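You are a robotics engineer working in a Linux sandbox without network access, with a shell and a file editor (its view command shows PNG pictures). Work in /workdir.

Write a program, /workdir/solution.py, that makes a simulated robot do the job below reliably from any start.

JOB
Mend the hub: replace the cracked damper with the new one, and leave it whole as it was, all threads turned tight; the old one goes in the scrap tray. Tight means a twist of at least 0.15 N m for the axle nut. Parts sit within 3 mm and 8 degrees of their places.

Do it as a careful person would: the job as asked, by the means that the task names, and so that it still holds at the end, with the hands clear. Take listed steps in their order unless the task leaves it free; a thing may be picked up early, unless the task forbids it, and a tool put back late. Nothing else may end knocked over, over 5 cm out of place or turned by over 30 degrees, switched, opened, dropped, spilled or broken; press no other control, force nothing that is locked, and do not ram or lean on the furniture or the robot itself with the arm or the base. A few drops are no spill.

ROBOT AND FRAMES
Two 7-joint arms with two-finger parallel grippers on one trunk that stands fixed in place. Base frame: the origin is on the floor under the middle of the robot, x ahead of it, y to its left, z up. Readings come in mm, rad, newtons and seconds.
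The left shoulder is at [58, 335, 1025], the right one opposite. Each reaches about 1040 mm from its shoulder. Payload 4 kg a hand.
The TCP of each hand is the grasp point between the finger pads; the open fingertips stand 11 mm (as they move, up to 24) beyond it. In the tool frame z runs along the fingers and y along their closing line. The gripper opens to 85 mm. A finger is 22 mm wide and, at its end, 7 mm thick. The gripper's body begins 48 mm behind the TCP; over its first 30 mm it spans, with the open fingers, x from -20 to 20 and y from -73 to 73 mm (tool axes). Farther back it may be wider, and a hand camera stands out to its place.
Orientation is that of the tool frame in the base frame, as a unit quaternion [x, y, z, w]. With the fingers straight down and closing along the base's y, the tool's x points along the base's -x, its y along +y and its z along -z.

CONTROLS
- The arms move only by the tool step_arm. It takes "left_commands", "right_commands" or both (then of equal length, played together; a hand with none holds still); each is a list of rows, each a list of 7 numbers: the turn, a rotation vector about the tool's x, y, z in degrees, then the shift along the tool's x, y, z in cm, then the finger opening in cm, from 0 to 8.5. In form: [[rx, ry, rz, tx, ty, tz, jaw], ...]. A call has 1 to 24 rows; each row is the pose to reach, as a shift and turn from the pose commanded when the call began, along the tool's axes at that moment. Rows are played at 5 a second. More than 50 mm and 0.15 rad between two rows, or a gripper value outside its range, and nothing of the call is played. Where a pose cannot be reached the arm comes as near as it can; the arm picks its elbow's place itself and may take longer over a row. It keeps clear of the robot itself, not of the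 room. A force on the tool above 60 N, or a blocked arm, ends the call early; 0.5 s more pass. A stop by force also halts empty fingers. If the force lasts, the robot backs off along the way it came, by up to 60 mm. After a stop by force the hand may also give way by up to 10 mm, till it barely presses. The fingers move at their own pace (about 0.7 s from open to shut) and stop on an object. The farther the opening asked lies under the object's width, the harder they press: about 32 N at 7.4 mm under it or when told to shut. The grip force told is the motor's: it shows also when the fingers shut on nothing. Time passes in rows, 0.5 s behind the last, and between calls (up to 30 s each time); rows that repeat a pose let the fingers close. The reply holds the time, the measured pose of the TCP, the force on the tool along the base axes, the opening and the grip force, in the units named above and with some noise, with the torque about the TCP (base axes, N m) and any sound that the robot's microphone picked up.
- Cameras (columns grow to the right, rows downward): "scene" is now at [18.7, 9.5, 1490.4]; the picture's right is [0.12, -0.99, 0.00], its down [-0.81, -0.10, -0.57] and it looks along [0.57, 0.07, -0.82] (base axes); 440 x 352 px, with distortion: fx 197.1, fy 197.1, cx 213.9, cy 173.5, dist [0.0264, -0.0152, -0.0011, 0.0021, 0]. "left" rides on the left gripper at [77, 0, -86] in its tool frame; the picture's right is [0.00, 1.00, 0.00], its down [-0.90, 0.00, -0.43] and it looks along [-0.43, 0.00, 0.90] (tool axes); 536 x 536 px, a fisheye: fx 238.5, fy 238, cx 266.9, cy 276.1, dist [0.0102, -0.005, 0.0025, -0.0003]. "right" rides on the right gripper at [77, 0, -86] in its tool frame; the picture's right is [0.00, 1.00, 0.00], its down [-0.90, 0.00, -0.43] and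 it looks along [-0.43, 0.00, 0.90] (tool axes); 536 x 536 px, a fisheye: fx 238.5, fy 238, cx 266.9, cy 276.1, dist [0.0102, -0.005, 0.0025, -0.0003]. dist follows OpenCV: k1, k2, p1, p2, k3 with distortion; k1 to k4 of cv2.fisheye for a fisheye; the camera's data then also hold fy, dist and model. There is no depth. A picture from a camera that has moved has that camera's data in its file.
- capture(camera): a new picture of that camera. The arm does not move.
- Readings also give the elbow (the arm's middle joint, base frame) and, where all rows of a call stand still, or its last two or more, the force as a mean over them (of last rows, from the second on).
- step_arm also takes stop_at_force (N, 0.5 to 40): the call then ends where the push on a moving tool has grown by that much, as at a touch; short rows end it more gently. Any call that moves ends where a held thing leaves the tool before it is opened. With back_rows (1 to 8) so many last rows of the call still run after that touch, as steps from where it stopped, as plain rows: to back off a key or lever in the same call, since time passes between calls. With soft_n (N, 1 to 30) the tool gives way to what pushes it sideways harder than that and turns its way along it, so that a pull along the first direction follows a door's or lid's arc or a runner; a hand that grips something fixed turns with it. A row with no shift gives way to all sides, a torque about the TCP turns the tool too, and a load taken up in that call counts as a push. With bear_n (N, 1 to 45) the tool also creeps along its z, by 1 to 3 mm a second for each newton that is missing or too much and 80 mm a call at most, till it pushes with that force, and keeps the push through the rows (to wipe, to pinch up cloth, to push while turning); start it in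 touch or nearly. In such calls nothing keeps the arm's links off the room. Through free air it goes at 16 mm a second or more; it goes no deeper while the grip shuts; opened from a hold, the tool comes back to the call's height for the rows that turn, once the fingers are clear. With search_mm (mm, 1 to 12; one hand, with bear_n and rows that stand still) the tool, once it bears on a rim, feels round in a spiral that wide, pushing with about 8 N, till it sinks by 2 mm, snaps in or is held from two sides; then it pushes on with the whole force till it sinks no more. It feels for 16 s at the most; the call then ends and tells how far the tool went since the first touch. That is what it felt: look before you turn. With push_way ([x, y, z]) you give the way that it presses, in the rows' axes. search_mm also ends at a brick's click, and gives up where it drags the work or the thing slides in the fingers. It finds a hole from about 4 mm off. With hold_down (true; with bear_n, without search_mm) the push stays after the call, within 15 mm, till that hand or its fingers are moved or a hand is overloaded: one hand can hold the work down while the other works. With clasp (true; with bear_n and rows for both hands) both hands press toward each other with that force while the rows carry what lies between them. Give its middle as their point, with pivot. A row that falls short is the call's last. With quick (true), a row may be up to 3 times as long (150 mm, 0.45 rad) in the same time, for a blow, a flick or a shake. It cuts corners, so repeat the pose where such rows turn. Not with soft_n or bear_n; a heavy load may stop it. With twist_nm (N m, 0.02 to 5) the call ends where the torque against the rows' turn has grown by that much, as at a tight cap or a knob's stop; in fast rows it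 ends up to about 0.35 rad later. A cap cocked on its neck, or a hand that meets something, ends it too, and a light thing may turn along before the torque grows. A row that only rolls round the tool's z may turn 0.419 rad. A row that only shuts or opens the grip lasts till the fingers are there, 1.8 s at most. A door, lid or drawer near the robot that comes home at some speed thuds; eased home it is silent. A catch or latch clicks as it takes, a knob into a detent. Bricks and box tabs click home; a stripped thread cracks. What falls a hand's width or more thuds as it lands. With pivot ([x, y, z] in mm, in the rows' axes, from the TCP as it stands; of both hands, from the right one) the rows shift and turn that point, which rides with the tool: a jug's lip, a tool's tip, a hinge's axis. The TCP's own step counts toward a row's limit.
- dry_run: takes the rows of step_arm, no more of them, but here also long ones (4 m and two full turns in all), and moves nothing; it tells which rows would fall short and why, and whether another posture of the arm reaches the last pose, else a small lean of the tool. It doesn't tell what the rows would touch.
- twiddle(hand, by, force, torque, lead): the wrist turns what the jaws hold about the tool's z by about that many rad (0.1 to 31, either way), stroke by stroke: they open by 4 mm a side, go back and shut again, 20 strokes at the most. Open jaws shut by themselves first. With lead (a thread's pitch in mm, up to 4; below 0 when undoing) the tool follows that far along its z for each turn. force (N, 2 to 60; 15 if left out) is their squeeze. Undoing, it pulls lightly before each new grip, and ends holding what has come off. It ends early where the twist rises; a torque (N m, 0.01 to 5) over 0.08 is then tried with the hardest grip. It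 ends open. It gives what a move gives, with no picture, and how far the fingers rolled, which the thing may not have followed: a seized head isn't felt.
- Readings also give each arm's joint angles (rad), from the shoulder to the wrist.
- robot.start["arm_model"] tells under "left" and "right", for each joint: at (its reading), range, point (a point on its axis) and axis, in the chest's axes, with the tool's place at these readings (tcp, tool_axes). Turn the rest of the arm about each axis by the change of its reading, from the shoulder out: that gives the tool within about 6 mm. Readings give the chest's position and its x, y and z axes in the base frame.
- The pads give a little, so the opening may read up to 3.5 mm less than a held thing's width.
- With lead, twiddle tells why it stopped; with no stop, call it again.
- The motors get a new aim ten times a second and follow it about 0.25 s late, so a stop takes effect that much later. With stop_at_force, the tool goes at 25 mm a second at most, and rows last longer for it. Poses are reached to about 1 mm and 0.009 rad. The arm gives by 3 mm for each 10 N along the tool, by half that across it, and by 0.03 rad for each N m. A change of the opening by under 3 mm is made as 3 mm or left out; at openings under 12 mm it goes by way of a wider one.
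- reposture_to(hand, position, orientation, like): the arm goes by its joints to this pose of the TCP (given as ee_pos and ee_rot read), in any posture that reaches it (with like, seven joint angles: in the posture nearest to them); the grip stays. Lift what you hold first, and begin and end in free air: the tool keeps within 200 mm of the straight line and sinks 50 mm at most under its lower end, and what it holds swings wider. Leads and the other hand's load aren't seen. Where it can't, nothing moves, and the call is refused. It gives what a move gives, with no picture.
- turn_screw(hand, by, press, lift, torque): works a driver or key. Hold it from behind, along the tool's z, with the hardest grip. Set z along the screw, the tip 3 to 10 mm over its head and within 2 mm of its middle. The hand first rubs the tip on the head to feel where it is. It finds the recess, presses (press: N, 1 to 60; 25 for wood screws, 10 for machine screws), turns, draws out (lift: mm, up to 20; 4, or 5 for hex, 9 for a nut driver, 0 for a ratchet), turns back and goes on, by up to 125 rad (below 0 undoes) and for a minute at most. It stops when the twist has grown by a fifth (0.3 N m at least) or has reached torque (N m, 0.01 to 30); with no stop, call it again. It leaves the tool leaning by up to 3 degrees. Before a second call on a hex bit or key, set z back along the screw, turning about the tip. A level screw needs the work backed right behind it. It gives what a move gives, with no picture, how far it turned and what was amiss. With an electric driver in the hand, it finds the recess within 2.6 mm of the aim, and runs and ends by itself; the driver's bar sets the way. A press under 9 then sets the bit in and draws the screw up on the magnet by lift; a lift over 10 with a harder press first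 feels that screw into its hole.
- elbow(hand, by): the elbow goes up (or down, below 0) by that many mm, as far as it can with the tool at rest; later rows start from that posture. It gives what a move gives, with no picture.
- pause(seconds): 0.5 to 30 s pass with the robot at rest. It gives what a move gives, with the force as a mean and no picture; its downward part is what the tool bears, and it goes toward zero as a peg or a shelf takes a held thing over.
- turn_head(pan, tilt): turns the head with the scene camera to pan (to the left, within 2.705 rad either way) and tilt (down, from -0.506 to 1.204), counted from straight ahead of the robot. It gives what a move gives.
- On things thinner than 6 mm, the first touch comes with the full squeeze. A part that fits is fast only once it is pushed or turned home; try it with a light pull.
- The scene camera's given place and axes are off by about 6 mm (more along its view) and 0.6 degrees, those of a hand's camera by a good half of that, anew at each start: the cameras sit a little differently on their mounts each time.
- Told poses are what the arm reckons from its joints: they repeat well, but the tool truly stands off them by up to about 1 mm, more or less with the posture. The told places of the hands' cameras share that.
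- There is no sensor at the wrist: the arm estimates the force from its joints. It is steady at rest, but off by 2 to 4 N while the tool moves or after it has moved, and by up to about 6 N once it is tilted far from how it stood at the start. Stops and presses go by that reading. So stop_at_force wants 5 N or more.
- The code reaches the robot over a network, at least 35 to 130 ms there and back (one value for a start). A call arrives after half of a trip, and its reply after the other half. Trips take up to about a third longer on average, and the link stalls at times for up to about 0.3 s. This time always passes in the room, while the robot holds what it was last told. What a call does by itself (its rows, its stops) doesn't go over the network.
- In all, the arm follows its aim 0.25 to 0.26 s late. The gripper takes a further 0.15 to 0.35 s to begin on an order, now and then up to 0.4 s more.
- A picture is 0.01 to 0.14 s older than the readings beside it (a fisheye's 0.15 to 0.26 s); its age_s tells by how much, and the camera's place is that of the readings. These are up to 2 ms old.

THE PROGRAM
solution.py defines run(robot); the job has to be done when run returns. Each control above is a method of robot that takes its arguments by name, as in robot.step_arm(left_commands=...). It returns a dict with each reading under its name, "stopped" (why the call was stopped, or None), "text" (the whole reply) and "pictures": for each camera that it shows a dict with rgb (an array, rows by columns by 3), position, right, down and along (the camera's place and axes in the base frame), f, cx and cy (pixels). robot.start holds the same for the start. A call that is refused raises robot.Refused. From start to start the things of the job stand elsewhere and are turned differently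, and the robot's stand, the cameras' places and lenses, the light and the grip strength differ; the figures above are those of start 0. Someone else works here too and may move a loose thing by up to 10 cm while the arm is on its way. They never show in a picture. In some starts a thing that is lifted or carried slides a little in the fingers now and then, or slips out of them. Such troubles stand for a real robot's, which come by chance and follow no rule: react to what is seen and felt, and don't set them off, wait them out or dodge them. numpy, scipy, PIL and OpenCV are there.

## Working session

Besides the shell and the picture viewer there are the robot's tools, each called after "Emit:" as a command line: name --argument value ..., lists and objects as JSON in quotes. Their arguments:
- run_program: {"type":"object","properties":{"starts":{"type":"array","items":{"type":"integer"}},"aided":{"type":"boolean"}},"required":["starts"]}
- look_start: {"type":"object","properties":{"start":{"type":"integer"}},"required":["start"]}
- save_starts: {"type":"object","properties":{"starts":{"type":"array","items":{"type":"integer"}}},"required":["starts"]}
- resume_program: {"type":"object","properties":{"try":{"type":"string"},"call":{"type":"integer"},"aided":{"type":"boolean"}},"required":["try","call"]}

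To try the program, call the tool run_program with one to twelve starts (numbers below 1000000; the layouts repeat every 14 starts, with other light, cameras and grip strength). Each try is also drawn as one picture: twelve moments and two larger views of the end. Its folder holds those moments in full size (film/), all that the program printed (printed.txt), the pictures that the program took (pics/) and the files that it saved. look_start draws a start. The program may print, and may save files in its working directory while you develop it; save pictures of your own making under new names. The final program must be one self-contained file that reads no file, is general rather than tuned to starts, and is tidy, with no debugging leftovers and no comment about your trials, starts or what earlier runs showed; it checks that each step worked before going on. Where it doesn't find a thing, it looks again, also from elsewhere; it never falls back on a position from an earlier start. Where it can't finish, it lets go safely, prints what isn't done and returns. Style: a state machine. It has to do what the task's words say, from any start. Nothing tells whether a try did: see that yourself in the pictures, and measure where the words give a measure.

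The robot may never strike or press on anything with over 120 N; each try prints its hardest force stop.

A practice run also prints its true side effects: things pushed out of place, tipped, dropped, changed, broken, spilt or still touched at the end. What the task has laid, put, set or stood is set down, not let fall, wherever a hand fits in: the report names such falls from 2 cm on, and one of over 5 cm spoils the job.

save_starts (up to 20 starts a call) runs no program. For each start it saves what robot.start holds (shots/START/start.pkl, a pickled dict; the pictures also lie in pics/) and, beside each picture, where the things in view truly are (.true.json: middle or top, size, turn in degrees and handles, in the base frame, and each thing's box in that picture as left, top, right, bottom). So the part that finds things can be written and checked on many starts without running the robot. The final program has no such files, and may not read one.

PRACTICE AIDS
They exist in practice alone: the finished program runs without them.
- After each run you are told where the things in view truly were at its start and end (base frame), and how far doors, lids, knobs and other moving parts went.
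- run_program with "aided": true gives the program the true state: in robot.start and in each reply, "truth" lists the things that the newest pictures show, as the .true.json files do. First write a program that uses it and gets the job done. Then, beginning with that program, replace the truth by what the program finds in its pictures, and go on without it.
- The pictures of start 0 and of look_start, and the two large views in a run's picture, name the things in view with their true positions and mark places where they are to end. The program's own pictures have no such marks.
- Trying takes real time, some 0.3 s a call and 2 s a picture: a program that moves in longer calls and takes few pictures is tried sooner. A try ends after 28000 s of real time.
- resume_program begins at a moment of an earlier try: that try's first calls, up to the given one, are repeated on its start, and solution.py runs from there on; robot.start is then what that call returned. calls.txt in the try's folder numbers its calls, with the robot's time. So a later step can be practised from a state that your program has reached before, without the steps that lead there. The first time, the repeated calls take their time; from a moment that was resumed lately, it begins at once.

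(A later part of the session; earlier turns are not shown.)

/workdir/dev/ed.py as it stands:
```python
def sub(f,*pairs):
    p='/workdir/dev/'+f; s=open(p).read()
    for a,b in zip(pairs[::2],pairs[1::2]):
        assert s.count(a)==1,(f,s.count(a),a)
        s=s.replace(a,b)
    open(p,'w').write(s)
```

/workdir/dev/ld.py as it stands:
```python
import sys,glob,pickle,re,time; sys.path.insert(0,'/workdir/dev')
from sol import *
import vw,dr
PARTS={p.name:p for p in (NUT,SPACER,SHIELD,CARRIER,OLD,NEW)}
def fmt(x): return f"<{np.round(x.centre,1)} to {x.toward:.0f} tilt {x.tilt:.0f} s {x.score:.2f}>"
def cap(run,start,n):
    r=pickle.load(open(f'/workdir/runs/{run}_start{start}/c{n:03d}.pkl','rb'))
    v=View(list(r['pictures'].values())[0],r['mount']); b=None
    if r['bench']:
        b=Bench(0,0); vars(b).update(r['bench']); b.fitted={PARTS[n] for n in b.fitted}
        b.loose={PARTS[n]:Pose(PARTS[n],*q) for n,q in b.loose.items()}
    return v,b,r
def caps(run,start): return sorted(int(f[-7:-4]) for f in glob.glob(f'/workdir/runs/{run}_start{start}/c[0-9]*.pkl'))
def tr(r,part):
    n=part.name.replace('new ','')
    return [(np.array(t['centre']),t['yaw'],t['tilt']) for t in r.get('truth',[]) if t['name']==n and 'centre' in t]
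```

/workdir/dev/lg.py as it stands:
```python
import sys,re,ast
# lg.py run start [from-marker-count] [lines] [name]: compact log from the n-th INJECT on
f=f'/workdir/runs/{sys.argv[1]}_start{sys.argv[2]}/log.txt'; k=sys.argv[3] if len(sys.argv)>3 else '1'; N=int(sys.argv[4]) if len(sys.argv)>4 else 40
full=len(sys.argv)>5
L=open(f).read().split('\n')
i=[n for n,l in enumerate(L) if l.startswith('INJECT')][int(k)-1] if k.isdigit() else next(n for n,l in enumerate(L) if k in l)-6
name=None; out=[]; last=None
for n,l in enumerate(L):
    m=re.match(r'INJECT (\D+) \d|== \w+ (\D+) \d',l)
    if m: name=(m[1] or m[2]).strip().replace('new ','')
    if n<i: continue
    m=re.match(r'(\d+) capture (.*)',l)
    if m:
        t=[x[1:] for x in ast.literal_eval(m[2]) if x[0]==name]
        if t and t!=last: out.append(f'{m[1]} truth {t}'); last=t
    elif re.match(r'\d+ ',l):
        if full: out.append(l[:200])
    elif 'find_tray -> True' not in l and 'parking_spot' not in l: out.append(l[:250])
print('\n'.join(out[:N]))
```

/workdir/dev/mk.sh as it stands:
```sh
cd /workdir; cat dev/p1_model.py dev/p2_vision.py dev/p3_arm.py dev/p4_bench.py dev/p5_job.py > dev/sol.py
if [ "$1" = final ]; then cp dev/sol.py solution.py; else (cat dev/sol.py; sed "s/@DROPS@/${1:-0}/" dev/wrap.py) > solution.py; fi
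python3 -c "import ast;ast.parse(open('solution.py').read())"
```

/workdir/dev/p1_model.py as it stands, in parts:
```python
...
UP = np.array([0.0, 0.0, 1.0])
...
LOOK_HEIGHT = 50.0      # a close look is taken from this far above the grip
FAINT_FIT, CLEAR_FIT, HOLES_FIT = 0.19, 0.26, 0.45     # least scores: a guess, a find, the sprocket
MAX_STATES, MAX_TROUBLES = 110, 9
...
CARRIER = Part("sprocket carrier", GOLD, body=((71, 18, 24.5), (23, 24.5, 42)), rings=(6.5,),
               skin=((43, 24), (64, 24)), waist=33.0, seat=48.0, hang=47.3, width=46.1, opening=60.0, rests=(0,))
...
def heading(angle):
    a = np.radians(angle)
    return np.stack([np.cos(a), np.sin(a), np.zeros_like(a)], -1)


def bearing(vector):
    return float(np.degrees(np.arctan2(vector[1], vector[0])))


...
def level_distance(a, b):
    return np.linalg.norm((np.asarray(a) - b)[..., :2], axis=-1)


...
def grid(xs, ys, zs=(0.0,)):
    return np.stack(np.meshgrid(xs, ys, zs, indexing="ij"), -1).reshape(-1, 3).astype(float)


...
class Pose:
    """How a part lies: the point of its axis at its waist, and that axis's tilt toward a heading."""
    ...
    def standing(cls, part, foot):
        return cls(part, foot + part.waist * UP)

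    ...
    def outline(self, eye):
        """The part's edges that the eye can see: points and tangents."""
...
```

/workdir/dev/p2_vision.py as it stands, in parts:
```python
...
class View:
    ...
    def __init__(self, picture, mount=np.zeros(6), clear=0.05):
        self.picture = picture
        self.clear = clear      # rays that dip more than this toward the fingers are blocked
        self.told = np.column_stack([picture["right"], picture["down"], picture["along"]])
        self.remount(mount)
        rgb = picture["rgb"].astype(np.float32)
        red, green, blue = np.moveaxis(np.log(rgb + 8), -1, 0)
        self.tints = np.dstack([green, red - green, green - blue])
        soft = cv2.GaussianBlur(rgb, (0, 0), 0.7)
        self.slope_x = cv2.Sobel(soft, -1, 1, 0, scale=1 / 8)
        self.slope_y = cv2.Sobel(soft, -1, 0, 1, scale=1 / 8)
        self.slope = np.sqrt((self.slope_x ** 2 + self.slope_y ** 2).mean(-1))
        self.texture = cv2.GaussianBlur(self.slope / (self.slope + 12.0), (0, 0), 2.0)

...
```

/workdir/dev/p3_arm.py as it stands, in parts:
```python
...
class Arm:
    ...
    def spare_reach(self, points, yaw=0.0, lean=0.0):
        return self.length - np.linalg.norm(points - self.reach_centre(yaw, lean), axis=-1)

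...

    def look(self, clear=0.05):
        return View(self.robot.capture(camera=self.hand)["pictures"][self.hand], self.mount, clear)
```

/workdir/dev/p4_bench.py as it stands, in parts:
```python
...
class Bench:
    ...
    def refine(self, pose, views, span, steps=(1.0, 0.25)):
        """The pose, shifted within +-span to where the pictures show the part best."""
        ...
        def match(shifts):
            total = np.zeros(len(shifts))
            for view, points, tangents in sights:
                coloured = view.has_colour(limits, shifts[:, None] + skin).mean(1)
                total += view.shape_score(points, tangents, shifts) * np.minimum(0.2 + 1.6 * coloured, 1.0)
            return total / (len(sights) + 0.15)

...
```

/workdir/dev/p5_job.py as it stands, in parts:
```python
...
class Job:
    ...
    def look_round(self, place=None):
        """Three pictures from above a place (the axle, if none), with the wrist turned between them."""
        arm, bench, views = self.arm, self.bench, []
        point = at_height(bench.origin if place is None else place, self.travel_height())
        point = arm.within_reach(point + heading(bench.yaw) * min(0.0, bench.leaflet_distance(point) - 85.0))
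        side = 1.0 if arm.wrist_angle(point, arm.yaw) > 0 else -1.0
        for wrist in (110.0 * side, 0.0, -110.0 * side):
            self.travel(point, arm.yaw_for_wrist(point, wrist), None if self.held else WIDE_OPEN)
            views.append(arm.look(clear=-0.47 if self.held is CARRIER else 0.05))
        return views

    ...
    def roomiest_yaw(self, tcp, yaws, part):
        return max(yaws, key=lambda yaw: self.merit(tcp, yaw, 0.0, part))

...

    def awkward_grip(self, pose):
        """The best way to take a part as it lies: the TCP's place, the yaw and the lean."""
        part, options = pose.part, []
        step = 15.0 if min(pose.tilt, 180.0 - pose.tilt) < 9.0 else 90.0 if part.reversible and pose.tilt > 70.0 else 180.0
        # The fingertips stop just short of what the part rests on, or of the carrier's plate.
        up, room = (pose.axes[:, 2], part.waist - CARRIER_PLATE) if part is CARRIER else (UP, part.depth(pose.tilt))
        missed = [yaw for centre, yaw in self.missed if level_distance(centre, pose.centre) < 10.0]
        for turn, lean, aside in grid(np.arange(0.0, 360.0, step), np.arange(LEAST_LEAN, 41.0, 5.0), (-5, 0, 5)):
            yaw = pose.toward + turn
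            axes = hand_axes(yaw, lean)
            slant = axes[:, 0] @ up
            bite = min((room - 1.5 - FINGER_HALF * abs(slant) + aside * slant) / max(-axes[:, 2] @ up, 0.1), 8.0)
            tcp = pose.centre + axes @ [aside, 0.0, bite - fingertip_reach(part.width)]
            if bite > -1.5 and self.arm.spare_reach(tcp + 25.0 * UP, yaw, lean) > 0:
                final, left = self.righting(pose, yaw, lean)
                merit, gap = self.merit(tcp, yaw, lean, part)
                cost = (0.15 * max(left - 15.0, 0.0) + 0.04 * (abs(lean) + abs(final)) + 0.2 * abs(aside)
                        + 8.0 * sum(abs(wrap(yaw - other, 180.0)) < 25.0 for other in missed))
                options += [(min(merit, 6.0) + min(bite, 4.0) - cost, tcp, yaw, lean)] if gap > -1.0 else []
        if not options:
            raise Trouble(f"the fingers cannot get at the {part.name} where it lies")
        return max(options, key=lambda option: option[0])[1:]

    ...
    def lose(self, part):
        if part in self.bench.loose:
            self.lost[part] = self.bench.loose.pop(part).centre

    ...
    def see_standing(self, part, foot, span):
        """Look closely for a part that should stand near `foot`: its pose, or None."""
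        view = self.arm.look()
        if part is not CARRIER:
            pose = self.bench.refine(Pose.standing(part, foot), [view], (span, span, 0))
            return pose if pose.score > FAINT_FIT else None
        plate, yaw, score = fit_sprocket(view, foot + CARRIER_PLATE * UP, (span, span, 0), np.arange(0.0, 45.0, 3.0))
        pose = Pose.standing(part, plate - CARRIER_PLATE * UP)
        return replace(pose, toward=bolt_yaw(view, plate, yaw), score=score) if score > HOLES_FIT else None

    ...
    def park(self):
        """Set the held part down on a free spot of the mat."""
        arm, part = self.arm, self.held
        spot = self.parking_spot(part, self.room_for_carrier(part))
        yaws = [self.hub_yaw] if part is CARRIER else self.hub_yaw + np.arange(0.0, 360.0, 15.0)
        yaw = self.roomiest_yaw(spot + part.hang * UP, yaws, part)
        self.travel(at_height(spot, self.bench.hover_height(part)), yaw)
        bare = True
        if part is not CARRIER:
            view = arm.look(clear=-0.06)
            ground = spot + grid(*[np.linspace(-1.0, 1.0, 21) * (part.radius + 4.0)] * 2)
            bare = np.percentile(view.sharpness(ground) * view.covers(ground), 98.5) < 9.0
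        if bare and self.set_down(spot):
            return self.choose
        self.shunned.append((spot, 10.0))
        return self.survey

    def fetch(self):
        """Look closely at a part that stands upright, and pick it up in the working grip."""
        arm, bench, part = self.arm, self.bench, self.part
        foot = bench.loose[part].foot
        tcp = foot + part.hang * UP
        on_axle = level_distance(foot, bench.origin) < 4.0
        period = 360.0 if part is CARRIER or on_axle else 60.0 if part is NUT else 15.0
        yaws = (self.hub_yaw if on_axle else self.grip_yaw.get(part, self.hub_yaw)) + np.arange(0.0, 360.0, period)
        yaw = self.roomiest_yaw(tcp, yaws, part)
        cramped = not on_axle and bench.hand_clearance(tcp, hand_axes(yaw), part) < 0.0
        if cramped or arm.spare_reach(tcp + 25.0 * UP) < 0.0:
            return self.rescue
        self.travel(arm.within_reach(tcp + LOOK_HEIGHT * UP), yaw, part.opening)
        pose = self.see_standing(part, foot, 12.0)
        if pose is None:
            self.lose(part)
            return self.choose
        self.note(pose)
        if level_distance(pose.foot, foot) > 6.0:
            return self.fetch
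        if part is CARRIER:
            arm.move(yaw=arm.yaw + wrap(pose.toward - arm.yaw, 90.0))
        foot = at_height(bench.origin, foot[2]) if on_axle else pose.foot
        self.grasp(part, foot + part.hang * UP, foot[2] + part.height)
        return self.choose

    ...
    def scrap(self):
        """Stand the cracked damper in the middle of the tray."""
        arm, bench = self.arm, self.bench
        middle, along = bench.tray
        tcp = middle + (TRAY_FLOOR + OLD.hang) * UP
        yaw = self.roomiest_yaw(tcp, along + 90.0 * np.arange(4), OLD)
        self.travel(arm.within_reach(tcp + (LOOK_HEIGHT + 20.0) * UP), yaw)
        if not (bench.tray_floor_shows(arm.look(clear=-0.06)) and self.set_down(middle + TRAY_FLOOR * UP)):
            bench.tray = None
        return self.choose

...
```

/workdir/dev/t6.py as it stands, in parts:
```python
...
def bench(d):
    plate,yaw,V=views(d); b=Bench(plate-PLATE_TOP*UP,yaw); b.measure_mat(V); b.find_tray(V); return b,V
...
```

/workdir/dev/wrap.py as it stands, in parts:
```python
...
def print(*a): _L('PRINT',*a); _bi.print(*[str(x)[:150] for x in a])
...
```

```bash
cd /workdir/dev; for s in 5 8; do awk '/^== fit axle spacer/{f=1} /^== fetch axle nut/{f=0} f' ../runs/019_start$s/log.txt | sed -E 's/ j \[.*\] el [0-9.]+//' | cut -c1-210; grep calibrate ../runs/019_start$s/log.txt | tail -1 | grep -o '\], \[.*'; done
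```

```text
== fit axle spacer 225
226 step_arm right 618.1 [628.0, -83.7, 909.6] F [0.8, -0.2, -0.8] Tz 0.21 w 22.9 30.6 []
227 step_arm right 619.1 [627.9, -83.4, 909.5] F [0.8, -0.2, -0.7] Tz 0.21 w 22.9 30.6 []
228 step_arm right 621.9 [627.9, -83.3, 899.9] F [1.0, 0.0, 1.2] Tz 0.18 w 22.9 31.3 ['stopped in row 11 (right hand): the force on the tool changed by as much as was asked; the commanded pose now ']
229 step_arm right 623.4 [627.9, -83.3, 899.8] F [0.9, -0.3, 1.2] Tz 0.16 w 22.9 30.4 ['stopped in row 5 (right hand): the force on the tool changed by as much as was asked; the commanded pose now l']
   . feel_down (893.40) -> 899.80 0.0s
230 step_arm right 632.2 [622.7, -87.2, 866.3] F [-0.2, -0.9, 1.8] Tz 0.11 w 22.9 31.1 ['the right tool went since the first touch: [-5.4, -4.1, -33.5]', 'stopped in row 2 (right hand): it sank and bears again,
   . feel_for_hole () -> 866.30 0.0s
231 step_arm right 633.8 [623.1, -87.0, 866.3] F [-0.2, -0.8, 2.1] Tz 0.1 w 22.9 30.7 ['stopped in row 5 (right hand): the force on the tool changed by as much as was asked; the commanded pose now l']
232 step_arm right 635.5 [623.1, -87.0, 866.3] F [-0.2, -0.7, 2.3] Tz 0.11 w 22.9 30.8 ['stopped in row 5 (right hand): the force on the tool changed by as much as was asked; the commanded pose now l']
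   . feel_down (861.80) -> 866.30 0.0s
233 step_arm right 636.6 [623.1, -87.0, 866.2] F [0.0, -0.6, 1.7] Tz 0.12 w 40.3 0.0 []
== feel_seat axle spacer 233
234 step_arm right 638.0 [622.6, -87.2, 893.6] F [1.1, -0.4, -1.4] Tz 0.08 w 40.3 0.0 []
235 step_arm right 639.4 [622.6, -87.2, 893.5] F [1.0, -0.3, -1.4] Tz 0.08 w 16.4 0.1 []
236 step_arm right 642.0 [623.8, -86.8, 883.5] F [0.4, 0.4, 2.5] Tz 0.14 w 16.4 0.0 ['stopped in row 10 (right hand): the force on the tool changed by as much as was asked; the commanded pose now ']
237 step_arm right 643.6 [623.7, -86.9, 883.5] F [0.6, 0.0, 2.5] Tz 0.13 w 16.4 0.0 ['stopped in row 5 (right hand): the force on the tool changed by as much as was asked; the commanded pose now l']
   . feel_down (877.90) -> 883.50 0.0s
238 step_arm right 644.5 [623.4, -87.1, 893.5] F [0.7, -0.2, 0.3] Tz -0.01 w 16.4 0.0 []
], [628.  -83.4 812.4], 0.10, 0.11) 0.1s
== fit axle spacer 192
193 step_arm right 559.8 [591.3, -47.2, 909.4] F [-0.4, -0.9, 2.7] Tz -0.07 w 22.8 31.0 []
194 step_arm right 560.8 [591.4, -47.3, 909.3] F [-0.4, -1.1, 2.6] Tz -0.08 w 22.8 30.9 []
195 step_arm right 563.5 [591.0, -47.4, 899.8] F [-0.2, -0.7, 4.1] Tz -0.13 w 22.8 30.8 ['stopped in row 11 (right hand): the force on the tool changed by as much as was asked; the commanded pose now ']
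196 step_arm right 565.1 [591.0, -47.4, 899.8] F [-0.4, 0.0, 5.2] Tz -0.14 w 22.8 31.0 ['stopped in row 5 (right hand): the force on the tool changed by as much as was asked; the commanded pose now l']
   . feel_down (893.80) -> 899.80 0.0s
197 step_arm right 573.5 [587.2, -51.2, 866.2] F [0.4, 2.5, 3.5] Tz 0.02 w 22.8 30.7 ['the right tool went since the first touch: [-4.1, -4.0, -33.5]', 'stopped in row 2 (right hand): it sank and bears again, o
   . feel_for_hole () -> 866.20 0.0s
198 step_arm right 575.0 [587.3, -51.2, 866.2] F [-0.5, 2.2, 4.5] Tz 0.03 w 22.8 30.3 ['stopped in row 4 (right hand): the force on the tool changed by as much as was asked; the commanded pose now l']
199 step_arm right 576.5 [587.4, -51.2, 866.2] F [0.3, 1.4, 4.2] Tz 0.03 w 22.8 30.4 ['stopped in row 4 (right hand): the force on the tool changed by as much as was asked; the commanded pose now l']
   . feel_down (862.20) -> 866.20 0.0s
200 step_arm right 577.6 [587.3, -51.1, 866.2] F [0.2, 1.7, 3.6] Tz 0.03 w 39.6 0.0 []
== feel_seat axle spacer 200
201 step_arm right 579.0 [587.9, -51.8, 894.1] F [0.3, 0.2, -0.7] Tz -0.1 w 39.6 0.0 []
202 step_arm right 580.2 [587.2, -51.8, 894.0] F [1.0, 0.6, 1.7] Tz -0.11 w 16.8 0.1 []
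203 step_arm right 582.9 [587.5, -51.6, 884.3] F [-1.4, 0.3, 2.3] Tz 0.07 w 16.8 0.2 ['stopped in row 11 (right hand): the force on the tool changed by as much as was asked; the commanded pose now ']
204 step_arm right 584.4 [587.5, -51.7, 884.3] F [-0.4, 0.6, 3.0] Tz 0.09 w 16.8 0.1 ['stopped in row 4 (right hand): the force on the tool changed by as much as was asked; the commanded pose now l']
   . feel_down (878.30) -> 884.30 0.0s
205 step_arm right 585.3 [587.8, -50.8, 894.2] F [-0.1, 0.5, 1.6] Tz -0.05 w 16.8 0.0 []
], [591.3 -47.3 812.8], 0.17, 0.13) 0.0s
```

```bash
cd /workdir/dev; for s in 8 6; do python3 lg.py 019 $s '== fetch axle spacer' 22 full | tail -16 | sed -E 's/ j \[.*\] el [0-9.]+//' | cut -c1-170; done; grep -h "since the first touch" ../runs/01[5-8]_start*/log.txt | grep -o " w [0-9.]* \|touch: [^']*" | paste - - | head -20
```

```text
== fetch axle spacer 179
180 step_arm right 538.5 [591.3, -46.8, 916.3] F [-0.1, 0.2, 2.8] Tz -0.03 w 16.8 0.0 []
181 step_arm right 540.6 [532.5, 65.1, 915.7] F [2.0, 1.3, 2.0] Tz -0.06 w 40.8 0.1 []
182 step_arm right 542.6 [533.0, 65.2, 815.4] F [-0.7, -1.0, 3.3] Tz 0.1 w 40.8 0.0 []
183 truth [([533.0, 65.0, 749.0], 0.0, 0)]
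   . see_standing (axle spacer, [532.6  64.7 740.3], 12.00) -> <axle spacer [532.8  57.9 749.6] to 0 tilt 0 s 0.40> 0.0s
   . note (<axle spacer [532.8  57.9 749.6] to 0 tilt 0 s 0.40>) -> None 0.0s
== fetch axle spacer 183
184 step_arm right 544.3 [532.9, 65.7, 916.9] F [1.0, -0.8, 0.5] Tz -0.12 w 40.8 0.2 []
185 step_arm right 545.6 [533.1, 58.1, 915.9] F [0.4, 0.4, 1.2] Tz 0.07 w 40.8 0.0 []
186 step_arm right 547.6 [533.1, 58.1, 815.6] F [-2.2, 1.0, 0.0] Tz -0.09 w 40.8 0.1 []
   . see_standing (axle spacer, [532.8  57.9 740.3], 12.00) -> <axle spacer [534.1  59.4 749.6] to 0 tilt 0 s 0.41> 0.0s
   . note (<axle spacer [534.1  59.4 749.6] to 0 tilt 0 s 0.41>) -> None 0.0s
188 step_arm right 548.9 [534.2, 58.8, 787.3] F [0.9, -1.8, 2.5] Tz -0.09 w 40.8 0.1 []
189 step_arm right 551.4 [534.4, 59.0, 765.8] F [-1.4, -0.4, 0.8] Tz 0.01 w 40.8 0.1 []
   . feel_down (765.80) -> 765.80 0.0s
== fetch axle spacer 178
179 step_arm right 538.9 [662.9, -46.8, 916.1] F [-2.9, -0.1, -0.8] Tz 0.21 w 17.1 0.0 []
180 step_arm right 541.1 [444.5, -61.2, 915.8] F [-2.0, 0.2, -2.3] Tz 0.06 w 40.2 0.1 []
181 step_arm right 543.0 [445.2, -60.4, 815.0] F [-0.8, -1.0, -1.9] Tz 0.11 w 40.2 0.1 []
182 truth [([450.0, -58.0, 749.0], -60.0, 0)]
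   . see_standing (axle spacer, [444.6 -60.4 740. ], 12.00) -> <axle spacer [444.3 -60.9 749.3] to 0 tilt 0 s 0.34> 0.0s
   . note (<axle spacer [444.3 -60.9 749.3] to 0 tilt 0 s 0.34>) -> None 0.0s
183 step_arm right 544.3 [444.6, -60.4, 787.5] F [-1.6, -0.8, 1.3] Tz 0.01 w 40.2 0.1 []
184 step_arm right 546.9 [444.3, -60.6, 765.3] F [-3.3, 0.5, -1.0] Tz 0.17 w 40.2 0.1 []
   . feel_down (765.50) -> 765.30 0.0s
185 step_arm right 548.1 [444.3, -60.7, 765.4] F [-3.2, 0.4, -0.8] Tz 0.17 w 22.8 42.9 []
186 step_arm right 549.7 [444.4, -60.9, 785.0] F [-2.3, -1.2, -2.2] Tz 0.12 w 22.8 42.5 []
187 step_arm right 552.6 [444.5, -61.1, 909.9] F [-1.2, 0.6, -0.4] Tz -0.02 w 22.8 42.7 []
   . lift (axle spacer) -> None 0.0s
== fit axle spacer 187
188 step_arm right 555.2 [663.3, -47.5, 909.3] F [0.3, 0.7, -0.7] Tz 0.04 w 22.8 42.6 []
 w 24.4 	touch: [3.3, -3.5, -13.3]
 w 18.8 	touch: [-4.7, 2.6, -0.1]
 w 25.3 	touch: [5.4, 1.8, 0.0]
 w 25.3 	touch: [-1.9, 5.4, 0.0]
 w 25.3 	touch: [-0.5, 4.9, 0.0]
```

```bash
cd /workdir/dev; cat > t13.py <<'E'
from ld import *
import ast,collections
R=collections.defaultdict(list)
for run in ('018','019'):
  for d in sorted(glob.glob(f'/workdir/runs/{run}_start*')):
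    s=int(re.findall(r'\d+$',d)[0]); k=0; cal=None
    for l in open(d+'/log.txt'):
        m=re.match(r'(\d+) capture',l)
        if m: n=int(m[1])
        m=re.match(r'\s+\. see_standing \((\D+), \[(.*?)\], (\S+)\)',l)
        if m and 'carrier' not in m[1] and n<260:
            p=PARTS[m[1]]; foot=np.array(m[2].split(),float); v,b,r=cap(run,s,n); v.clear=0.35
            T=min((x for x in tr(r,p)),key=lambda c:np.linalg.norm(c[0]-foot),default=None)
            if T is None or T[2]%180>3 or level_distance(T[0],foot)>8: continue
            t=T[0]; P,Tn=Pose.standing(p,foot).outline(v.eye); S=grid(np.arange(-12,12.1,.5),np.arange(-12,12.1,.5)); h=heading(bearing(t-v.eye))
            row=[]
            for f in (v.shape_score,v.edge_score):
                sc=f(P,Tn,S); i=sc.argmax(); far=level_distance(S,S[i])>4
                row+=[(foot+S[i]-t)@h,sc[i],sc[far].max()/sc[i]]
            R[p.name].append(row)
for k,v in R.items():
    a=np.array(v); print(k,len(a))
    for nm,o in (('shape',0),('edge',3)): print('  ',nm,'err mean %.1f sd %.1f max %.1f'%(a[:,o].mean(),a[:,o].std(),abs(a[:,o]).max()),'score',np.percentile(a[:,o+1],[0,50]).round(2),'rival',np.percentile(a[:,o+2],[50,100]).round(2))
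E
python3 t13.py
```

```text
axle nut 31
   shape err mean -0.8 sd 0.7 max 3.3 score [0.3  0.38] rival [0.66 0.77]
   edge err mean -0.9 sd 0.7 max 3.3 score [0.37 0.43] rival [0.73 0.81]
axle spacer 65
   shape err mean -0.9 sd 0.8 max 2.8 score [0.23 0.45] rival [0.6  0.79]
   edge err mean -0.9 sd 0.8 max 2.8 score [0.29 0.49] rival [0.76 0.84]
dust shield 33
   shape err mean -0.7 sd 0.8 max 2.1 score [0.28 0.4 ] rival [0.54 0.67]
   edge err mean -0.6 sd 0.9 max 2.1 score [0.32 0.42] rival [0.63 0.7 ]
cracked damper 14
   shape err mean -1.1 sd 0.7 max 2.3 score [0.34 0.49] rival [0.61 0.7 ]
   edge err mean -0.9 sd 0.8 max 2.1 score [0.36 0.56] rival [0.7  0.79]
new damper 15
   shape err mean -0.9 sd 0.9 max 2.9 score [0.45 0.54] rival [0.47 0.54]
   edge err mean -1.0 sd 0.9 max 2.9 score [0.49 0.58] rival [0.62 0.67]
```

```bash
cd /workdir/dev; cat > e3.py <<'E'
from ed import sub
sub('p5_job.py',
'''        view = self.arm.look()
        if part is not CARRIER:
            pose = self.bench.refine(Pose.standing(part, foot), [view], (span, span, 0))
            return pose if pose.score > FAINT_FIT else None
''','''        view = self.arm.look(clear=BETWEEN_FINGERS)
        if part is not CARRIER:
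            pose = self.bench.refine(Pose.standing(part, foot), [view], (span, span, 0))
            centre = pose.centre + RIM_BIAS * heading(self.arm.yaw)
            return replace(pose, centre=centre) if pose.score > 0.8 * FAINT_FIT else None
''',
'''arm.look(clear=-0.47 if self.held is CARRIER else 0.05)''','''arm.look(PAST_CARRIER if self.held is CARRIER else PAST_FINGERS)''',
'''view = arm.look(clear=-0.06)''','''view = arm.look(PAST_LOAD)''',
'''arm.look(clear=-0.06)) and''','''arm.look(PAST_LOAD)) and''',
'''look(clear=BETWEEN_FINGERS)''','''look(BETWEEN_FINGERS)''',
'''        if cramped or arm.spare_reach(tcp + 25.0 * UP) < 0.0:
            return self.rescue
''','''        if cramped or arm.spare_reach(tcp + 25.0 * UP) < 0.0 or len(self.missed_yaws(foot)) > 1:
            return self.rescue
''',
'''        pose = self.see_standing(part, foot, 12.0)
        if pose is None:
            self.lose(part)
''','''        pose = self.see_standing(part, foot, 12.0)
        if pose is None:
            self.missed.append((foot, yaw))
            self.lose(part)
''',
'''        yaw = self.roomiest_yaw(tcp, yaws, part)
        cramped''','''        yaw = self.roomiest_yaw(tcp, yaws, part)
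        cramped''',
'''        missed = [yaw for centre, yaw in self.missed if level_distance(centre, pose.centre) < 10.0]
''','''        missed = self.missed_yaws(pose.centre)
''',
'''    def awkward_grip(self, pose):''','''    def missed_yaws(self, point):
        return [yaw for place, yaw in self.missed if level_distance(place, point) < 10.0]

    def awkward_grip(self, pose):''')
sub('p1_model.py','''FAINT_FIT, CLEAR_FIT''','''RIM_BIAS = 0.8          # in such a look, rounded rims make a part seem this much nearer
# How far toward the fingers a hand camera's view is free, as the slope of a ray from its axis.
BETWEEN_FINGERS, PAST_FINGERS, PAST_LOAD, PAST_CARRIER = 0.35, 0.05, -0.06, -0.47
FAINT_FIT, CLEAR_FIT''')
sub('p2_vision.py','''clear=0.05):''','''clear=PAST_FINGERS):''','''self.clear = clear      # rays that dip more than this toward the fingers are blocked''','self.clear = clear')
sub('p3_arm.py','''clear=0.05):''','''clear=PAST_FINGERS):''')
E
python3 e3.py && sh mk.sh 2
```

```text
(no output)
```

Emit:
run_program --starts '[0,1,2,3,4,5,6,7,8,9,10,11]' --aided true

```text
start 0: the program ran to its end; ended at 668 s after 227 calls; force stops 0; side effects: rh cracked was dropped, not set down; picture: runs/020_start0/film.png
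truly, at the start (base frame, mm): damper middle [526.0, 91.0, 752.0], turned -132.0 degrees; sprocket carrier middle [627.0, -12.0, 809.0], turned -45.0 degrees; dust shield middle [627.0, -12.0, 835.0], turned -45.0 degrees; axle spacer middle [627.0, -12.0, 850.0], turned -45.0 degrees; axle nut middle [627.0, -12.0, 866.0], turned -45.0 degrees; scrap tray top [497.0, -68.0, 744.0], turned 79.0 degrees; scrap tray middle [497.0, -68.0, 753.0], turned 79.0 degrees
truly, at the end (base frame, mm): damper middle [627.0, 21.0, 790.0], turned -45.0 degrees; damper middle [526.0, 91.0, 752.0], turned -132.0 degrees; damper middle [627.0, -45.0, 790.0], turned -45.0 degrees; sprocket carrier middle [562.0, -183.0, 761.0], turned -45.0 degrees; dust shield middle [710.0, -120.0, 745.0], turned -104.0 degrees; axle spacer middle [829.0, -108.0, 749.0], turned -96.0 degrees; cracked damper middle [524.0, -103.0, 754.0], turned -105.0 degrees; scrap tray top [478.0, -67.0, 744.0], turned 72.0 degrees
inject axle nut 90
park: the held thing left the tool (injected)
stand_up: stopped in row 24 (right hand): the held thing left the tool; the commanded pose is now the measured one
inject axle spacer 92
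park: the held thing left the tool (injected)
inject cracked damper 80
scrap: the held thing left the tool (injected)
rescue: the fingers cannot get at the cracked damper where it lies
rescue: the fingers cannot get at the cracked damper where it lies
rescue: the fingers cannot get at the cracked damper where it lies
rescue: the fingers cannot get at the cracked damper where it lies
rescue: the fingers cannot get at the cracked damper where it lies
rescue: the fingers cannot get at the cracked damper where it lies
Not done: the new damper is not fitted; the sprocket carrier is not fitted; the dust shield is not fitted; the axle spacer is not fitted; the axle nut
calls 227 real 491 surveys 9 rescues 7

start 1: the program ran to its end; ended at 1402 s after 604 calls; force stops 0; side effects: none; picture: runs/020_start1/film.png
truly, at the start (base frame, mm): damper middle [558.0, 145.0, 752.0], turned -80.0 degrees; sprocket carrier middle [663.0, 23.0, 809.0], turned -45.0 degrees; dust shield middle [663.0, 23.0, 835.0], turned -45.0 degrees; axle nut middle [663.0, 23.0, 866.0], turned -45.0 degrees; scrap tray top [513.0, -18.0, 744.0], turned 65.0 degrees; scrap tray middle [513.0, -18.0, 753.0], turned 65.0 degrees
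truly, at the end (base frame, mm): damper middle [696.0, 23.0, 790.0], turned -45.0 degrees; damper middle [663.0, 56.0, 790.0], turned -45.0 degrees; damper middle [550.0, -69.0, 772.0], turned 177.0 degrees; damper middle [662.0, -10.0, 790.0], turned -45.0 degrees; sprocket carrier middle [600.0, -134.0, 761.0], turned -46.0 degrees; dust shield middle [625.0, 121.0, 745.0], turned -100.0 degrees; axle spacer middle [484.0, 80.0, 749.0], turned 110.0 degrees; axle nut middle [425.0, 14.0, 747.0], turned -31.0 degrees; cracked damper middle [514.0, -18.0, 756.0], turned -70.0 degrees; scrap tray top [512.0, -18.0, 744.0], turned 65.0 degrees
survey: stopped in row 13 (left hand): the held thing left the tool; the commanded pose is now the measured one
survey: not found: axle spacer
inject dust shield 106
park: the held thing left the tool (injected)
inject new damper 33
fit: the held thing left the tool (injected)
rescue: the fingers cannot get at the new damper where it lies
rescue: the fingers cannot get at the new damper where it lies
Not done: the new damper is not fitted; the sprocket carrier is not fitted; the dust shield is not fitted; the axle spacer is not fitted; the axle nut
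calls 604 real 886 surveys 11 rescues 6

start 2: the program ran to its end; ended at 1065 s after 427 calls; force stops 0; side effects: rh bush2 on the floor; picture: runs/020_start2/film.png
truly, at the start (base frame, mm): damper middle [600.0, -24.0, 752.0], turned 86.0 degrees; sprocket carrier middle [663.0, 94.0, 809.0], turned -45.0 degrees; dust shield middle [663.0, 94.0, 835.0], turned -45.0 degrees; axle spacer middle [663.0, 94.0, 850.0], turned -45.0 degrees; axle nut middle [663.0, 94.0, 866.0], turned -45.0 degrees; scrap tray top [516.0, 58.0, 744.0], turned 133.0 degrees; scrap tray middle [516.0, 58.0, 753.0], turned 133.0 degrees
truly, at the end (base frame, mm): damper middle [695.0, 94.0, 790.0], turned -45.0 degrees; damper middle [662.0, 127.0, 790.0], turned -45.0 degrees; damper middle [663.0, 61.0, 790.0], turned -45.0 degrees; sprocket carrier middle [558.0, 210.0, 761.0], turned -45.0 degrees; dust shield middle [650.0, -39.0, 745.0], turned -26.0 degrees; axle spacer middle [628.0, -88.0, 749.0], turned -45.0 degrees; axle nut middle [638.0, 13.0, 747.0], turned -120.0 degrees; cracked damper middle [518.0, 55.0, 756.0], turned 3.0 degrees; scrap tray top [516.0, 57.0, 744.0], turned 133.0 degrees
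inject axle nut 86
park: the held thing left the tool (injected)
inject dust shield 21
park: the held thing left the tool (injected)
inject new damper 110
fit: the held thing left the tool (injected)
survey: not found: new damper
survey: not found: new damper
Not done: the new damper is not fitted; the sprocket carrier is not fitted; the dust shield is not fitted; the axle spacer is not fitted; the axle nut
calls 427 real 772 surveys 4 rescues 0

start 3: the program ran to its end; ended at 1223 s after 490 calls; force stops 0; side effects: rh bush2 on the floor; picture: runs/020_start3/film.png
truly, at the start (base frame, mm): damper middle [689.0, 7.0, 752.0], turned -107.0 degrees; sprocket carrier middle [663.0, 165.0, 809.0], turned -45.0 degrees; dust shield middle [663.0, 165.0, 835.0], turned -45.0 degrees; axle spacer middle [663.0, 165.0, 850.0], turned -45.0 degrees; axle nut middle [663.0, 165.0, 866.0], turned -45.0 degrees; scrap tray top [533.0, 93.0, 744.0], turned -5.0 degrees; scrap tray middle [533.0, 93.0, 753.0], turned -5.0 degrees
truly, at the end (base frame, mm): damper middle [696.0, 165.0, 790.0], turned -45.0 degrees; damper middle [663.0, 198.0, 790.0], turned -45.0 degrees; damper middle [662.0, 132.0, 790.0], turned -45.0 degrees; sprocket carrier middle [514.0, 235.0, 761.0], turned -45.0 degrees; dust shield middle [420.0, 142.0, 745.0], turned -169.0 degrees; axle spacer middle [608.0, 281.0, 749.0], turned -30.0 degrees; axle nut middle [623.0, 4.0, 747.0], turned -166.0 degrees; cracked damper middle [533.0, 96.0, 756.0], turned -139.0 degrees; scrap tray top [535.0, 93.0, 744.0], turned -5.0 degrees
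inject dust shield 49
park: the held thing left the tool (injected)
inject sprocket carrier 166
park: the held thing left the tool (injected)
inject new damper 89
fit: the held thing left the tool (injected)
survey: not found: new damper
survey: not found: new damper
Not done: the new damper is not fitted; the sprocket carrier is not fitted; the dust shield is not fitted; the axle spacer is not fitted; the axle nut
calls 490 real 809 surveys 6 rescues 2

start 4: the program ran to its end; ended at 1136 s after 469 calls; force stops 0; side effects: none; picture: runs/020_start4/film.png
truly, at the start (base frame, mm): damper middle [500.0, -110.0, 752.0], turned -64.0 degrees; sprocket carrier middle [592.0, -48.0, 809.0], turned -45.0 degrees; dust shield middle [592.0, -48.0, 835.0], turned -45.0 degrees; axle nut middle [592.0, -48.0, 866.0], turned -45.0 degrees; scrap tray top [455.0, -6.0, 744.0], turned 45.0 degrees; scrap tray middle [455.0, -6.0, 753.0], turned 45.0 degrees; leaflet middle [740.0, 84.0, 873.0], turned -46.0 degrees
truly, at the end (base frame, mm): damper middle [625.0, -48.0, 790.0], turned -45.0 degrees; damper middle [592.0, -15.0, 790.0], turned -45.0 degrees; damper middle [557.0, -46.0, 800.0], turned 107.0 degrees; damper middle [592.0, -81.0, 790.0], turned -45.0 degrees; sprocket carrier middle [558.0, -160.0, 770.0], turned -32.0 degrees; dust shield middle [430.0, -141.0, 745.0], turned -64.0 degrees; axle spacer middle [657.0, -156.0, 749.0], turned -120.0 degrees; axle nut middle [539.0, 67.0, 747.0], turned 0.0 degrees; cracked damper middle [458.0, -4.0, 756.0], turned -90.0 degrees; scrap tray top [456.0, -4.0, 744.0], turned 45.0 degrees
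inject dust shield 47
park: the held thing left the tool (injected)
inject sprocket carrier 125
park: the held thing left the tool (injected)
inject new damper 33
fit: the held thing left the tool (injected)
survey: not found: new damper
survey: not found: new damper
Not done: the new damper is not fitted; the sprocket carrier is not fitted; the dust shield is not fitted; the axle spacer is not fitted; the axle nut
calls 469 real 784 surveys 5 rescues 1

start 5: the program ran to its end; ended at 889 s after 329 calls; force stops 0; side effects: none; picture: runs/020_start5/film.png
truly, at the start (base frame, mm): damper middle [520.0, -24.0, 752.0], turned 35.0 degrees; sprocket carrier middle [627.0, -83.0, 809.0], turned -45.0 degrees; dust shield middle [627.0, -83.0, 835.0], turned -45.0 degrees; axle nut middle [627.0, -83.0, 866.0], turned -45.0 degrees; scrap tray top [690.0, -221.0, 744.0], turned -127.0 degrees
truly, at the end (base frame, mm): damper middle [660.0, -83.0, 790.0], turned -45.0 degrees; damper middle [627.0, -50.0, 790.0], turned -45.0 degrees; damper middle [595.0, -83.0, 791.0], turned -26.0 degrees; damper middle [627.0, -116.0, 790.0], turned -45.0 degrees; sprocket carrier middle [510.0, -128.0, 769.0], turned -52.0 degrees; dust shield middle [569.0, 36.0, 745.0], turned 0.0 degrees; axle spacer middle [525.0, 97.0, 749.0], turned 74.0 degrees; axle nut middle [571.0, -195.0, 747.0], turned -60.0 degrees; cracked damper middle [692.0, -218.0, 756.0], turned -82.0 degrees; scrap tray top [692.0, -221.0, 744.0], turned -127.0 degrees
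inject axle spacer 90
park: the held thing left the tool (injected)
inject sprocket carrier 154
park: the held thing left the tool (injected)
inject sprocket carrier 131
fit: the held thing left the tool (injected)
rescue: the fingers came down on something at the sprocket carrier
rescue: the fingers came down on something at the sprocket carrier
rescue: the fingers came down on something at the sprocket carrier
rescue: the fingers came down on something at the sprocket carrier
rescue: the fingers came down on something at the sprocket carrier
rescue: the fingers came down on something at the sprocket carrier
rescue: the fingers came down on something at the sprocket carrier
Not done: the sprocket carrier is not fitted; the dust shield is not fitted; the axle spacer is not fitted; the axle nut is not fitted; the nut is not
calls 329 real 694 surveys 11 rescues 7

start 6: the program ran to its end; ended at 941 s after 353 calls; force stops 0; side effects: none; picture: runs/020_start6/film.png
truly, at the start (base frame, mm): damper middle [518.0, -68.0, 752.0], turned -170.0 degrees; sprocket carrier middle [663.0, -48.0, 809.0], turned -45.0 degrees; dust shield middle [663.0, -48.0, 835.0], turned -45.0 degrees; axle spacer middle [663.0, -48.0, 850.0], turned -45.0 degrees; axle nut middle [663.0, -48.0, 866.0], turned -45.0 degrees; scrap tray top [579.0, 50.0, 744.0], turned -171.0 degrees; scrap tray middle [579.0, 50.0, 753.0], turned -171.0 degrees; leaflet middle [808.0, 98.0, 873.0], turned -45.0 degrees
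truly, at the end (base frame, mm): damper middle [696.0, -48.0, 790.0], turned -45.0 degrees; damper middle [663.0, -15.0, 790.0], turned -45.0 degrees; damper middle [630.0, -47.0, 790.0], turned 161.0 degrees; damper middle [663.0, -80.0, 790.0], turned -45.0 degrees; sprocket carrier middle [627.0, -162.0, 769.0], turned -28.0 degrees; dust shield middle [697.0, -162.0, 745.0], turned 65.0 degrees; axle spacer middle [449.0, -55.0, 749.0], turned -60.0 degrees; axle nut middle [569.0, -133.0, 747.0], turned -15.0 degrees; cracked damper middle [580.0, 52.0, 756.0], turned 53.0 degrees; scrap tray top [581.0, 51.0, 744.0], turned -171.0 degrees
inject dust shield 12
park: the held thing left the tool (injected)
inject sprocket carrier 117
park: the held thing left the tool (injected)
rescue: the fingers came down on something at the sprocket carrier
rescue: the fingers came down on something at the sprocket carrier
rescue: the fingers came down on something at the sprocket carrier
rescue: the fingers came down on something at the sprocket carrier
rescue: the fingers came down on something at the sprocket carrier
rescue: the fingers came down on something at the sprocket carrier
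rescue: the fingers came down on something at the sprocket carrier
rescue: the fingers came down on something at the sprocket carrier
Not done: the sprocket carrier is not fitted; the dust shield is not fitted; the axle spacer is not fitted; the axle nut is not fitted; the nut is not
calls 353 real 676 surveys 12 rescues 9

start 7: the program ran to its end; ended at 1035 s after 410 calls; force stops 0; side effects: none; picture: runs/020_start7/film.png
truly, at the start (base frame, mm): damper middle [576.0, -25.0, 752.0], turned -105.0 degrees; sprocket carrier middle [698.0, -83.0, 809.0], turned -45.0 degrees; dust shield middle [698.0, -83.0, 835.0], turned -45.0 degrees; axle spacer middle [698.0, -83.0, 850.0], turned -45.0 degrees; axle nut middle [698.0, -83.0, 866.0], turned -45.0 degrees; scrap tray top [615.0, -217.0, 744.0], turned -4.0 degrees; scrap tray middle [615.0, -217.0, 753.0], turned -4.0 degrees
truly, at the end (base frame, mm): damper middle [731.0, -83.0, 790.0], turned -45.0 degrees; damper middle [698.0, -50.0, 790.0], turned -45.0 degrees; damper middle [576.0, -26.0, 752.0], turned -105.0 degrees; damper middle [698.0, -116.0, 790.0], turned -45.0 degrees; sprocket carrier middle [558.0, -92.0, 762.0], turned -46.0 degrees; dust shield middle [736.0, -216.0, 745.0], turned -135.0 degrees; axle spacer middle [779.0, -416.0, 749.0], turned 130.0 degrees; axle nut middle [620.0, 30.0, 747.0], turned 152.0 degrees; cracked damper middle [613.0, -213.0, 756.0], turned 40.0 degrees; scrap tray top [616.0, -216.0, 744.0], turned -4.0 degrees
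inject axle nut 67
park: the held thing left the tool (injected)
inject axle spacer 70
park: the held thing left the tool (injected)
inject sprocket carrier 137
park: the held thing left the tool (injected)
rescue: the fingers cannot get at the new damper where it lies
rescue: the fingers cannot get at the new damper where it lies
survey: not found: new damper
Not done: the new damper is not fitted; the sprocket carrier is not fitted; the dust shield is not fitted; the axle spacer is not fitted; the axle nut
calls 410 real 734 surveys 5 rescues 2

start 8: the program ran to its end; ended at 721 s after 260 calls; force stops 0; side effects: none; picture: runs/020_start8/film.png
truly, at the start (base frame, mm): damper middle [680.0, -176.0, 752.0], turned 65.0 degrees; sprocket carrier middle [592.0, -48.0, 809.0], turned -45.0 degrees; dust shield middle [592.0, -48.0, 835.0], turned -45.0 degrees; axle spacer middle [592.0, -48.0, 850.0], turned -45.0 degrees; axle nut middle [592.0, -48.0, 866.0], turned -45.0 degrees; scrap tray top [463.0, -108.0, 744.0], turned 166.0 degrees; scrap tray middle [463.0, -108.0, 753.0], turned 166.0 degrees
truly, at the end (base frame, mm): damper middle [625.0, -48.0, 790.0], turned -45.0 degrees; damper middle [592.0, -15.0, 790.0], turned -45.0 degrees; damper middle [853.0, -318.0, 754.0], turned 134.0 degrees; damper middle [592.0, -81.0, 790.0], turned -45.0 degrees; sprocket carrier middle [578.0, -227.0, 761.0], turned -45.0 degrees; dust shield middle [485.0, -48.0, 745.0], turned -43.0 degrees; axle spacer middle [471.0, -8.0, 749.0], turned -75.0 degrees; axle nut middle [521.0, 56.0, 747.0], turned 15.0 degrees; cracked damper middle [465.0, -106.0, 756.0], turned 30.0 degrees; scrap tray top [463.0, -108.0, 744.0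], turned 166.0 degrees
inject dust shield 95
park: the held thing left the tool (injected)
inject new damper 91
fit: the held thing left the tool (injected)
rescue: the fingers cannot get at the new damper where it lies
rescue: the fingers cannot get at the new damper where it lies
rescue: the fingers cannot get at the new damper where it lies
rescue: the fingers cannot get at the new damper where it lies
rescue: the fingers cannot get at the new damper where it lies
rescue: the fingers cannot get at the new damper where it lies
rescue: the fingers cannot get at the new damper where it lies
rescue: the fingers cannot get at the new damper where it lies
Not done: the new damper is not fitted; the sprocket carrier is not fitted; the dust shield is not fitted; the axle spacer is not fitted; the axle nut
calls 260 real 559 surveys 9 rescues 8

start 9: the program ran to its end; ended at 1078 s after 367 calls; force stops 0; side effects: none; picture: runs/020_start9/film.png
truly, at the start (base frame, mm): damper middle [571.0, -177.0, 752.0], turned -154.0 degrees; sprocket carrier middle [627.0, -12.0, 809.0], turned -45.0 degrees; dust shield middle [627.0, -12.0, 835.0], turned -45.0 degrees; axle spacer middle [627.0, -12.0, 850.0], turned -45.0 degrees; axle nut middle [627.0, -12.0, 866.0], turned -45.0 degrees; scrap tray top [486.0, -82.0, 744.0], turned -9.0 degrees; scrap tray middle [486.0, -82.0, 753.0], turned -9.0 degrees; leaflet middle [784.0, 122.0, 873.0], turned -45.0 degrees
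truly, at the end (base frame, mm): damper middle [594.0, -12.0, 790.0], turned 176.0 degrees; damper middle [627.0, -45.0, 790.0], turned -45.0 degrees; sprocket carrier middle [627.0, -13.0, 809.0], turned -45.0 degrees; dust shield middle [628.0, -12.0, 835.0], turned 118.0 degrees; axle spacer middle [628.0, -12.0, 850.0], turned 12.0 degrees; axle nut middle [627.0, -12.0, 866.0], turned -73.0 degrees; cracked damper middle [486.0, -79.0, 756.0], turned 36.0 degrees; scrap tray top [486.0, -82.0, 744.0], turned -10.0 degrees
inject axle spacer 47
park: the held thing left the tool (injected)
inject sprocket carrier 136
park: the held thing left the tool (injected)
inject sprocket carrier 138
fit: the held thing left the tool (injected)
inject dust shield 91
fit: the held thing left the tool (injected)
The hub is mended.
calls 367 real 579 surveys 6 rescues 2

start 10: the program ran to its end; ended at 936 s after 337 calls; force stops 0; side effects: none; picture: runs/020_start10/film.png
truly, at the start (base frame, mm): damper middle [636.0, -190.0, 752.0], turned -27.0 degrees; sprocket carrier middle [627.0, -12.0, 809.0], turned -45.0 degrees; dust shield middle [627.0, -12.0, 835.0], turned -45.0 degrees; axle spacer middle [627.0, -12.0, 850.0], turned -45.0 degrees; axle nut middle [627.0, -12.0, 866.0], turned -45.0 degrees; scrap tray top [543.0, 74.0, 744.0], turned 24.0 degrees; scrap tray middle [543.0, 74.0, 753.0], turned 24.0 degrees
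truly, at the end (base frame, mm): damper middle [660.0, -12.0, 790.0], turned -45.0 degrees; damper middle [627.0, 21.0, 790.0], turned -45.0 degrees; damper middle [636.0, -190.0, 752.0], turned -27.0 degrees; damper middle [627.0, -45.0, 790.0], turned -45.0 degrees; sprocket carrier middle [490.0, -43.0, 763.0], turned -45.0 degrees; dust shield middle [687.0, -132.0, 745.0], turned -120.0 degrees; axle spacer middle [553.0, -145.0, 749.0], turned 22.0 degrees; axle nut middle [522.0, -81.0, 747.0], turned -91.0 degrees; cracked damper middle [594.0, -12.0, 790.0], turned -45.0 degrees; scrap tray top [542.0, 84.0, 744.0], turned 20.0 degrees
inject axle spacer 38
park: the held thing left the tool (injected)
inject sprocket carrier 114
park: the held thing left the tool (injected)
rescue: the fingers cannot get at the axle nut where it lies
rescue: the fingers cannot get at the axle nut where it lies
rescue: the fingers cannot get at the axle nut where it lies
rescue: the fingers cannot get at the axle nut where it lies
rescue: the fingers cannot get at the axle nut where it lies
rescue: the fingers cannot get at the axle nut where it lies
rescue: the fingers cannot get at the axle nut where it lies
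rescue: the fingers cannot get at the axle nut where it lies
Not done: the new damper is not fitted; the sprocket carrier is not fitted; the dust shield is not fitted; the axle spacer is not fitted; the axle nut
calls 337 real 766 surveys 10 rescues 9

start 11: the program ran to its end; ended at 888 s after 361 calls; force stops 0; side effects: rh cracked was dropped, not set down; picture: runs/020_start11/film.png
truly, at the start (base frame, mm): damper middle [468.0, 411.0, 752.0], turned 50.0 degrees; sprocket carrier middle [452.0, 585.0, 809.0], turned 0.0 degrees; dust shield middle [452.0, 585.0, 835.0], turned 0.0 degrees; axle spacer middle [452.0, 585.0, 850.0], turned 0.0 degrees; axle nut middle [452.0, 585.0, 866.0], turned 0.0 degrees; scrap tray top [326.0, 495.0, 744.0], turned 15.0 degrees; scrap tray middle [326.0, 495.0, 753.0], turned 15.0 degrees; leaflet middle [473.0, 794.0, 873.0], turned 0.0 degrees
truly, at the end (base frame, mm): damper middle [475.0, 609.0, 790.0], turned 0.0 degrees; damper middle [429.0, 608.0, 791.0], turned 0.0 degrees; damper middle [429.0, 561.0, 790.0], turned 81.0 degrees; damper middle [476.0, 562.0, 790.0], turned 1.0 degrees; sprocket carrier middle [662.0, 468.0, 761.0], turned -8.0 degrees; dust shield middle [419.0, 484.0, 745.0], turned -31.0 degrees; axle spacer middle [575.0, 619.0, 749.0], turned -44.0 degrees; axle nut middle [328.0, 608.0, 747.0], turned 121.0 degrees; cracked damper middle [297.0, 464.0, 761.0], turned -8.0 degrees; scrap tray top [326.0, 496.0, 744.0], turned 15.0 degrees; scrap tray middle [326.0, 496.0, 753.0], turned 15.0 degrees
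inject axle nut 49
park: the held thing left the tool (injected)
inject dust shield 107
park: the held thing left the tool (injected)
inject cracked damper 112
scrap: the held thing left the tool (injected)
survey: not found: sprocket carrier
survey: not found: sprocket carrier
Not done: the sprocket carrier is not fitted; the dust shield is not fitted; the axle spacer is not fitted; the axle nut is not fitted; the nut is not
calls 361 real 521 surveys 5 rescues 0
```

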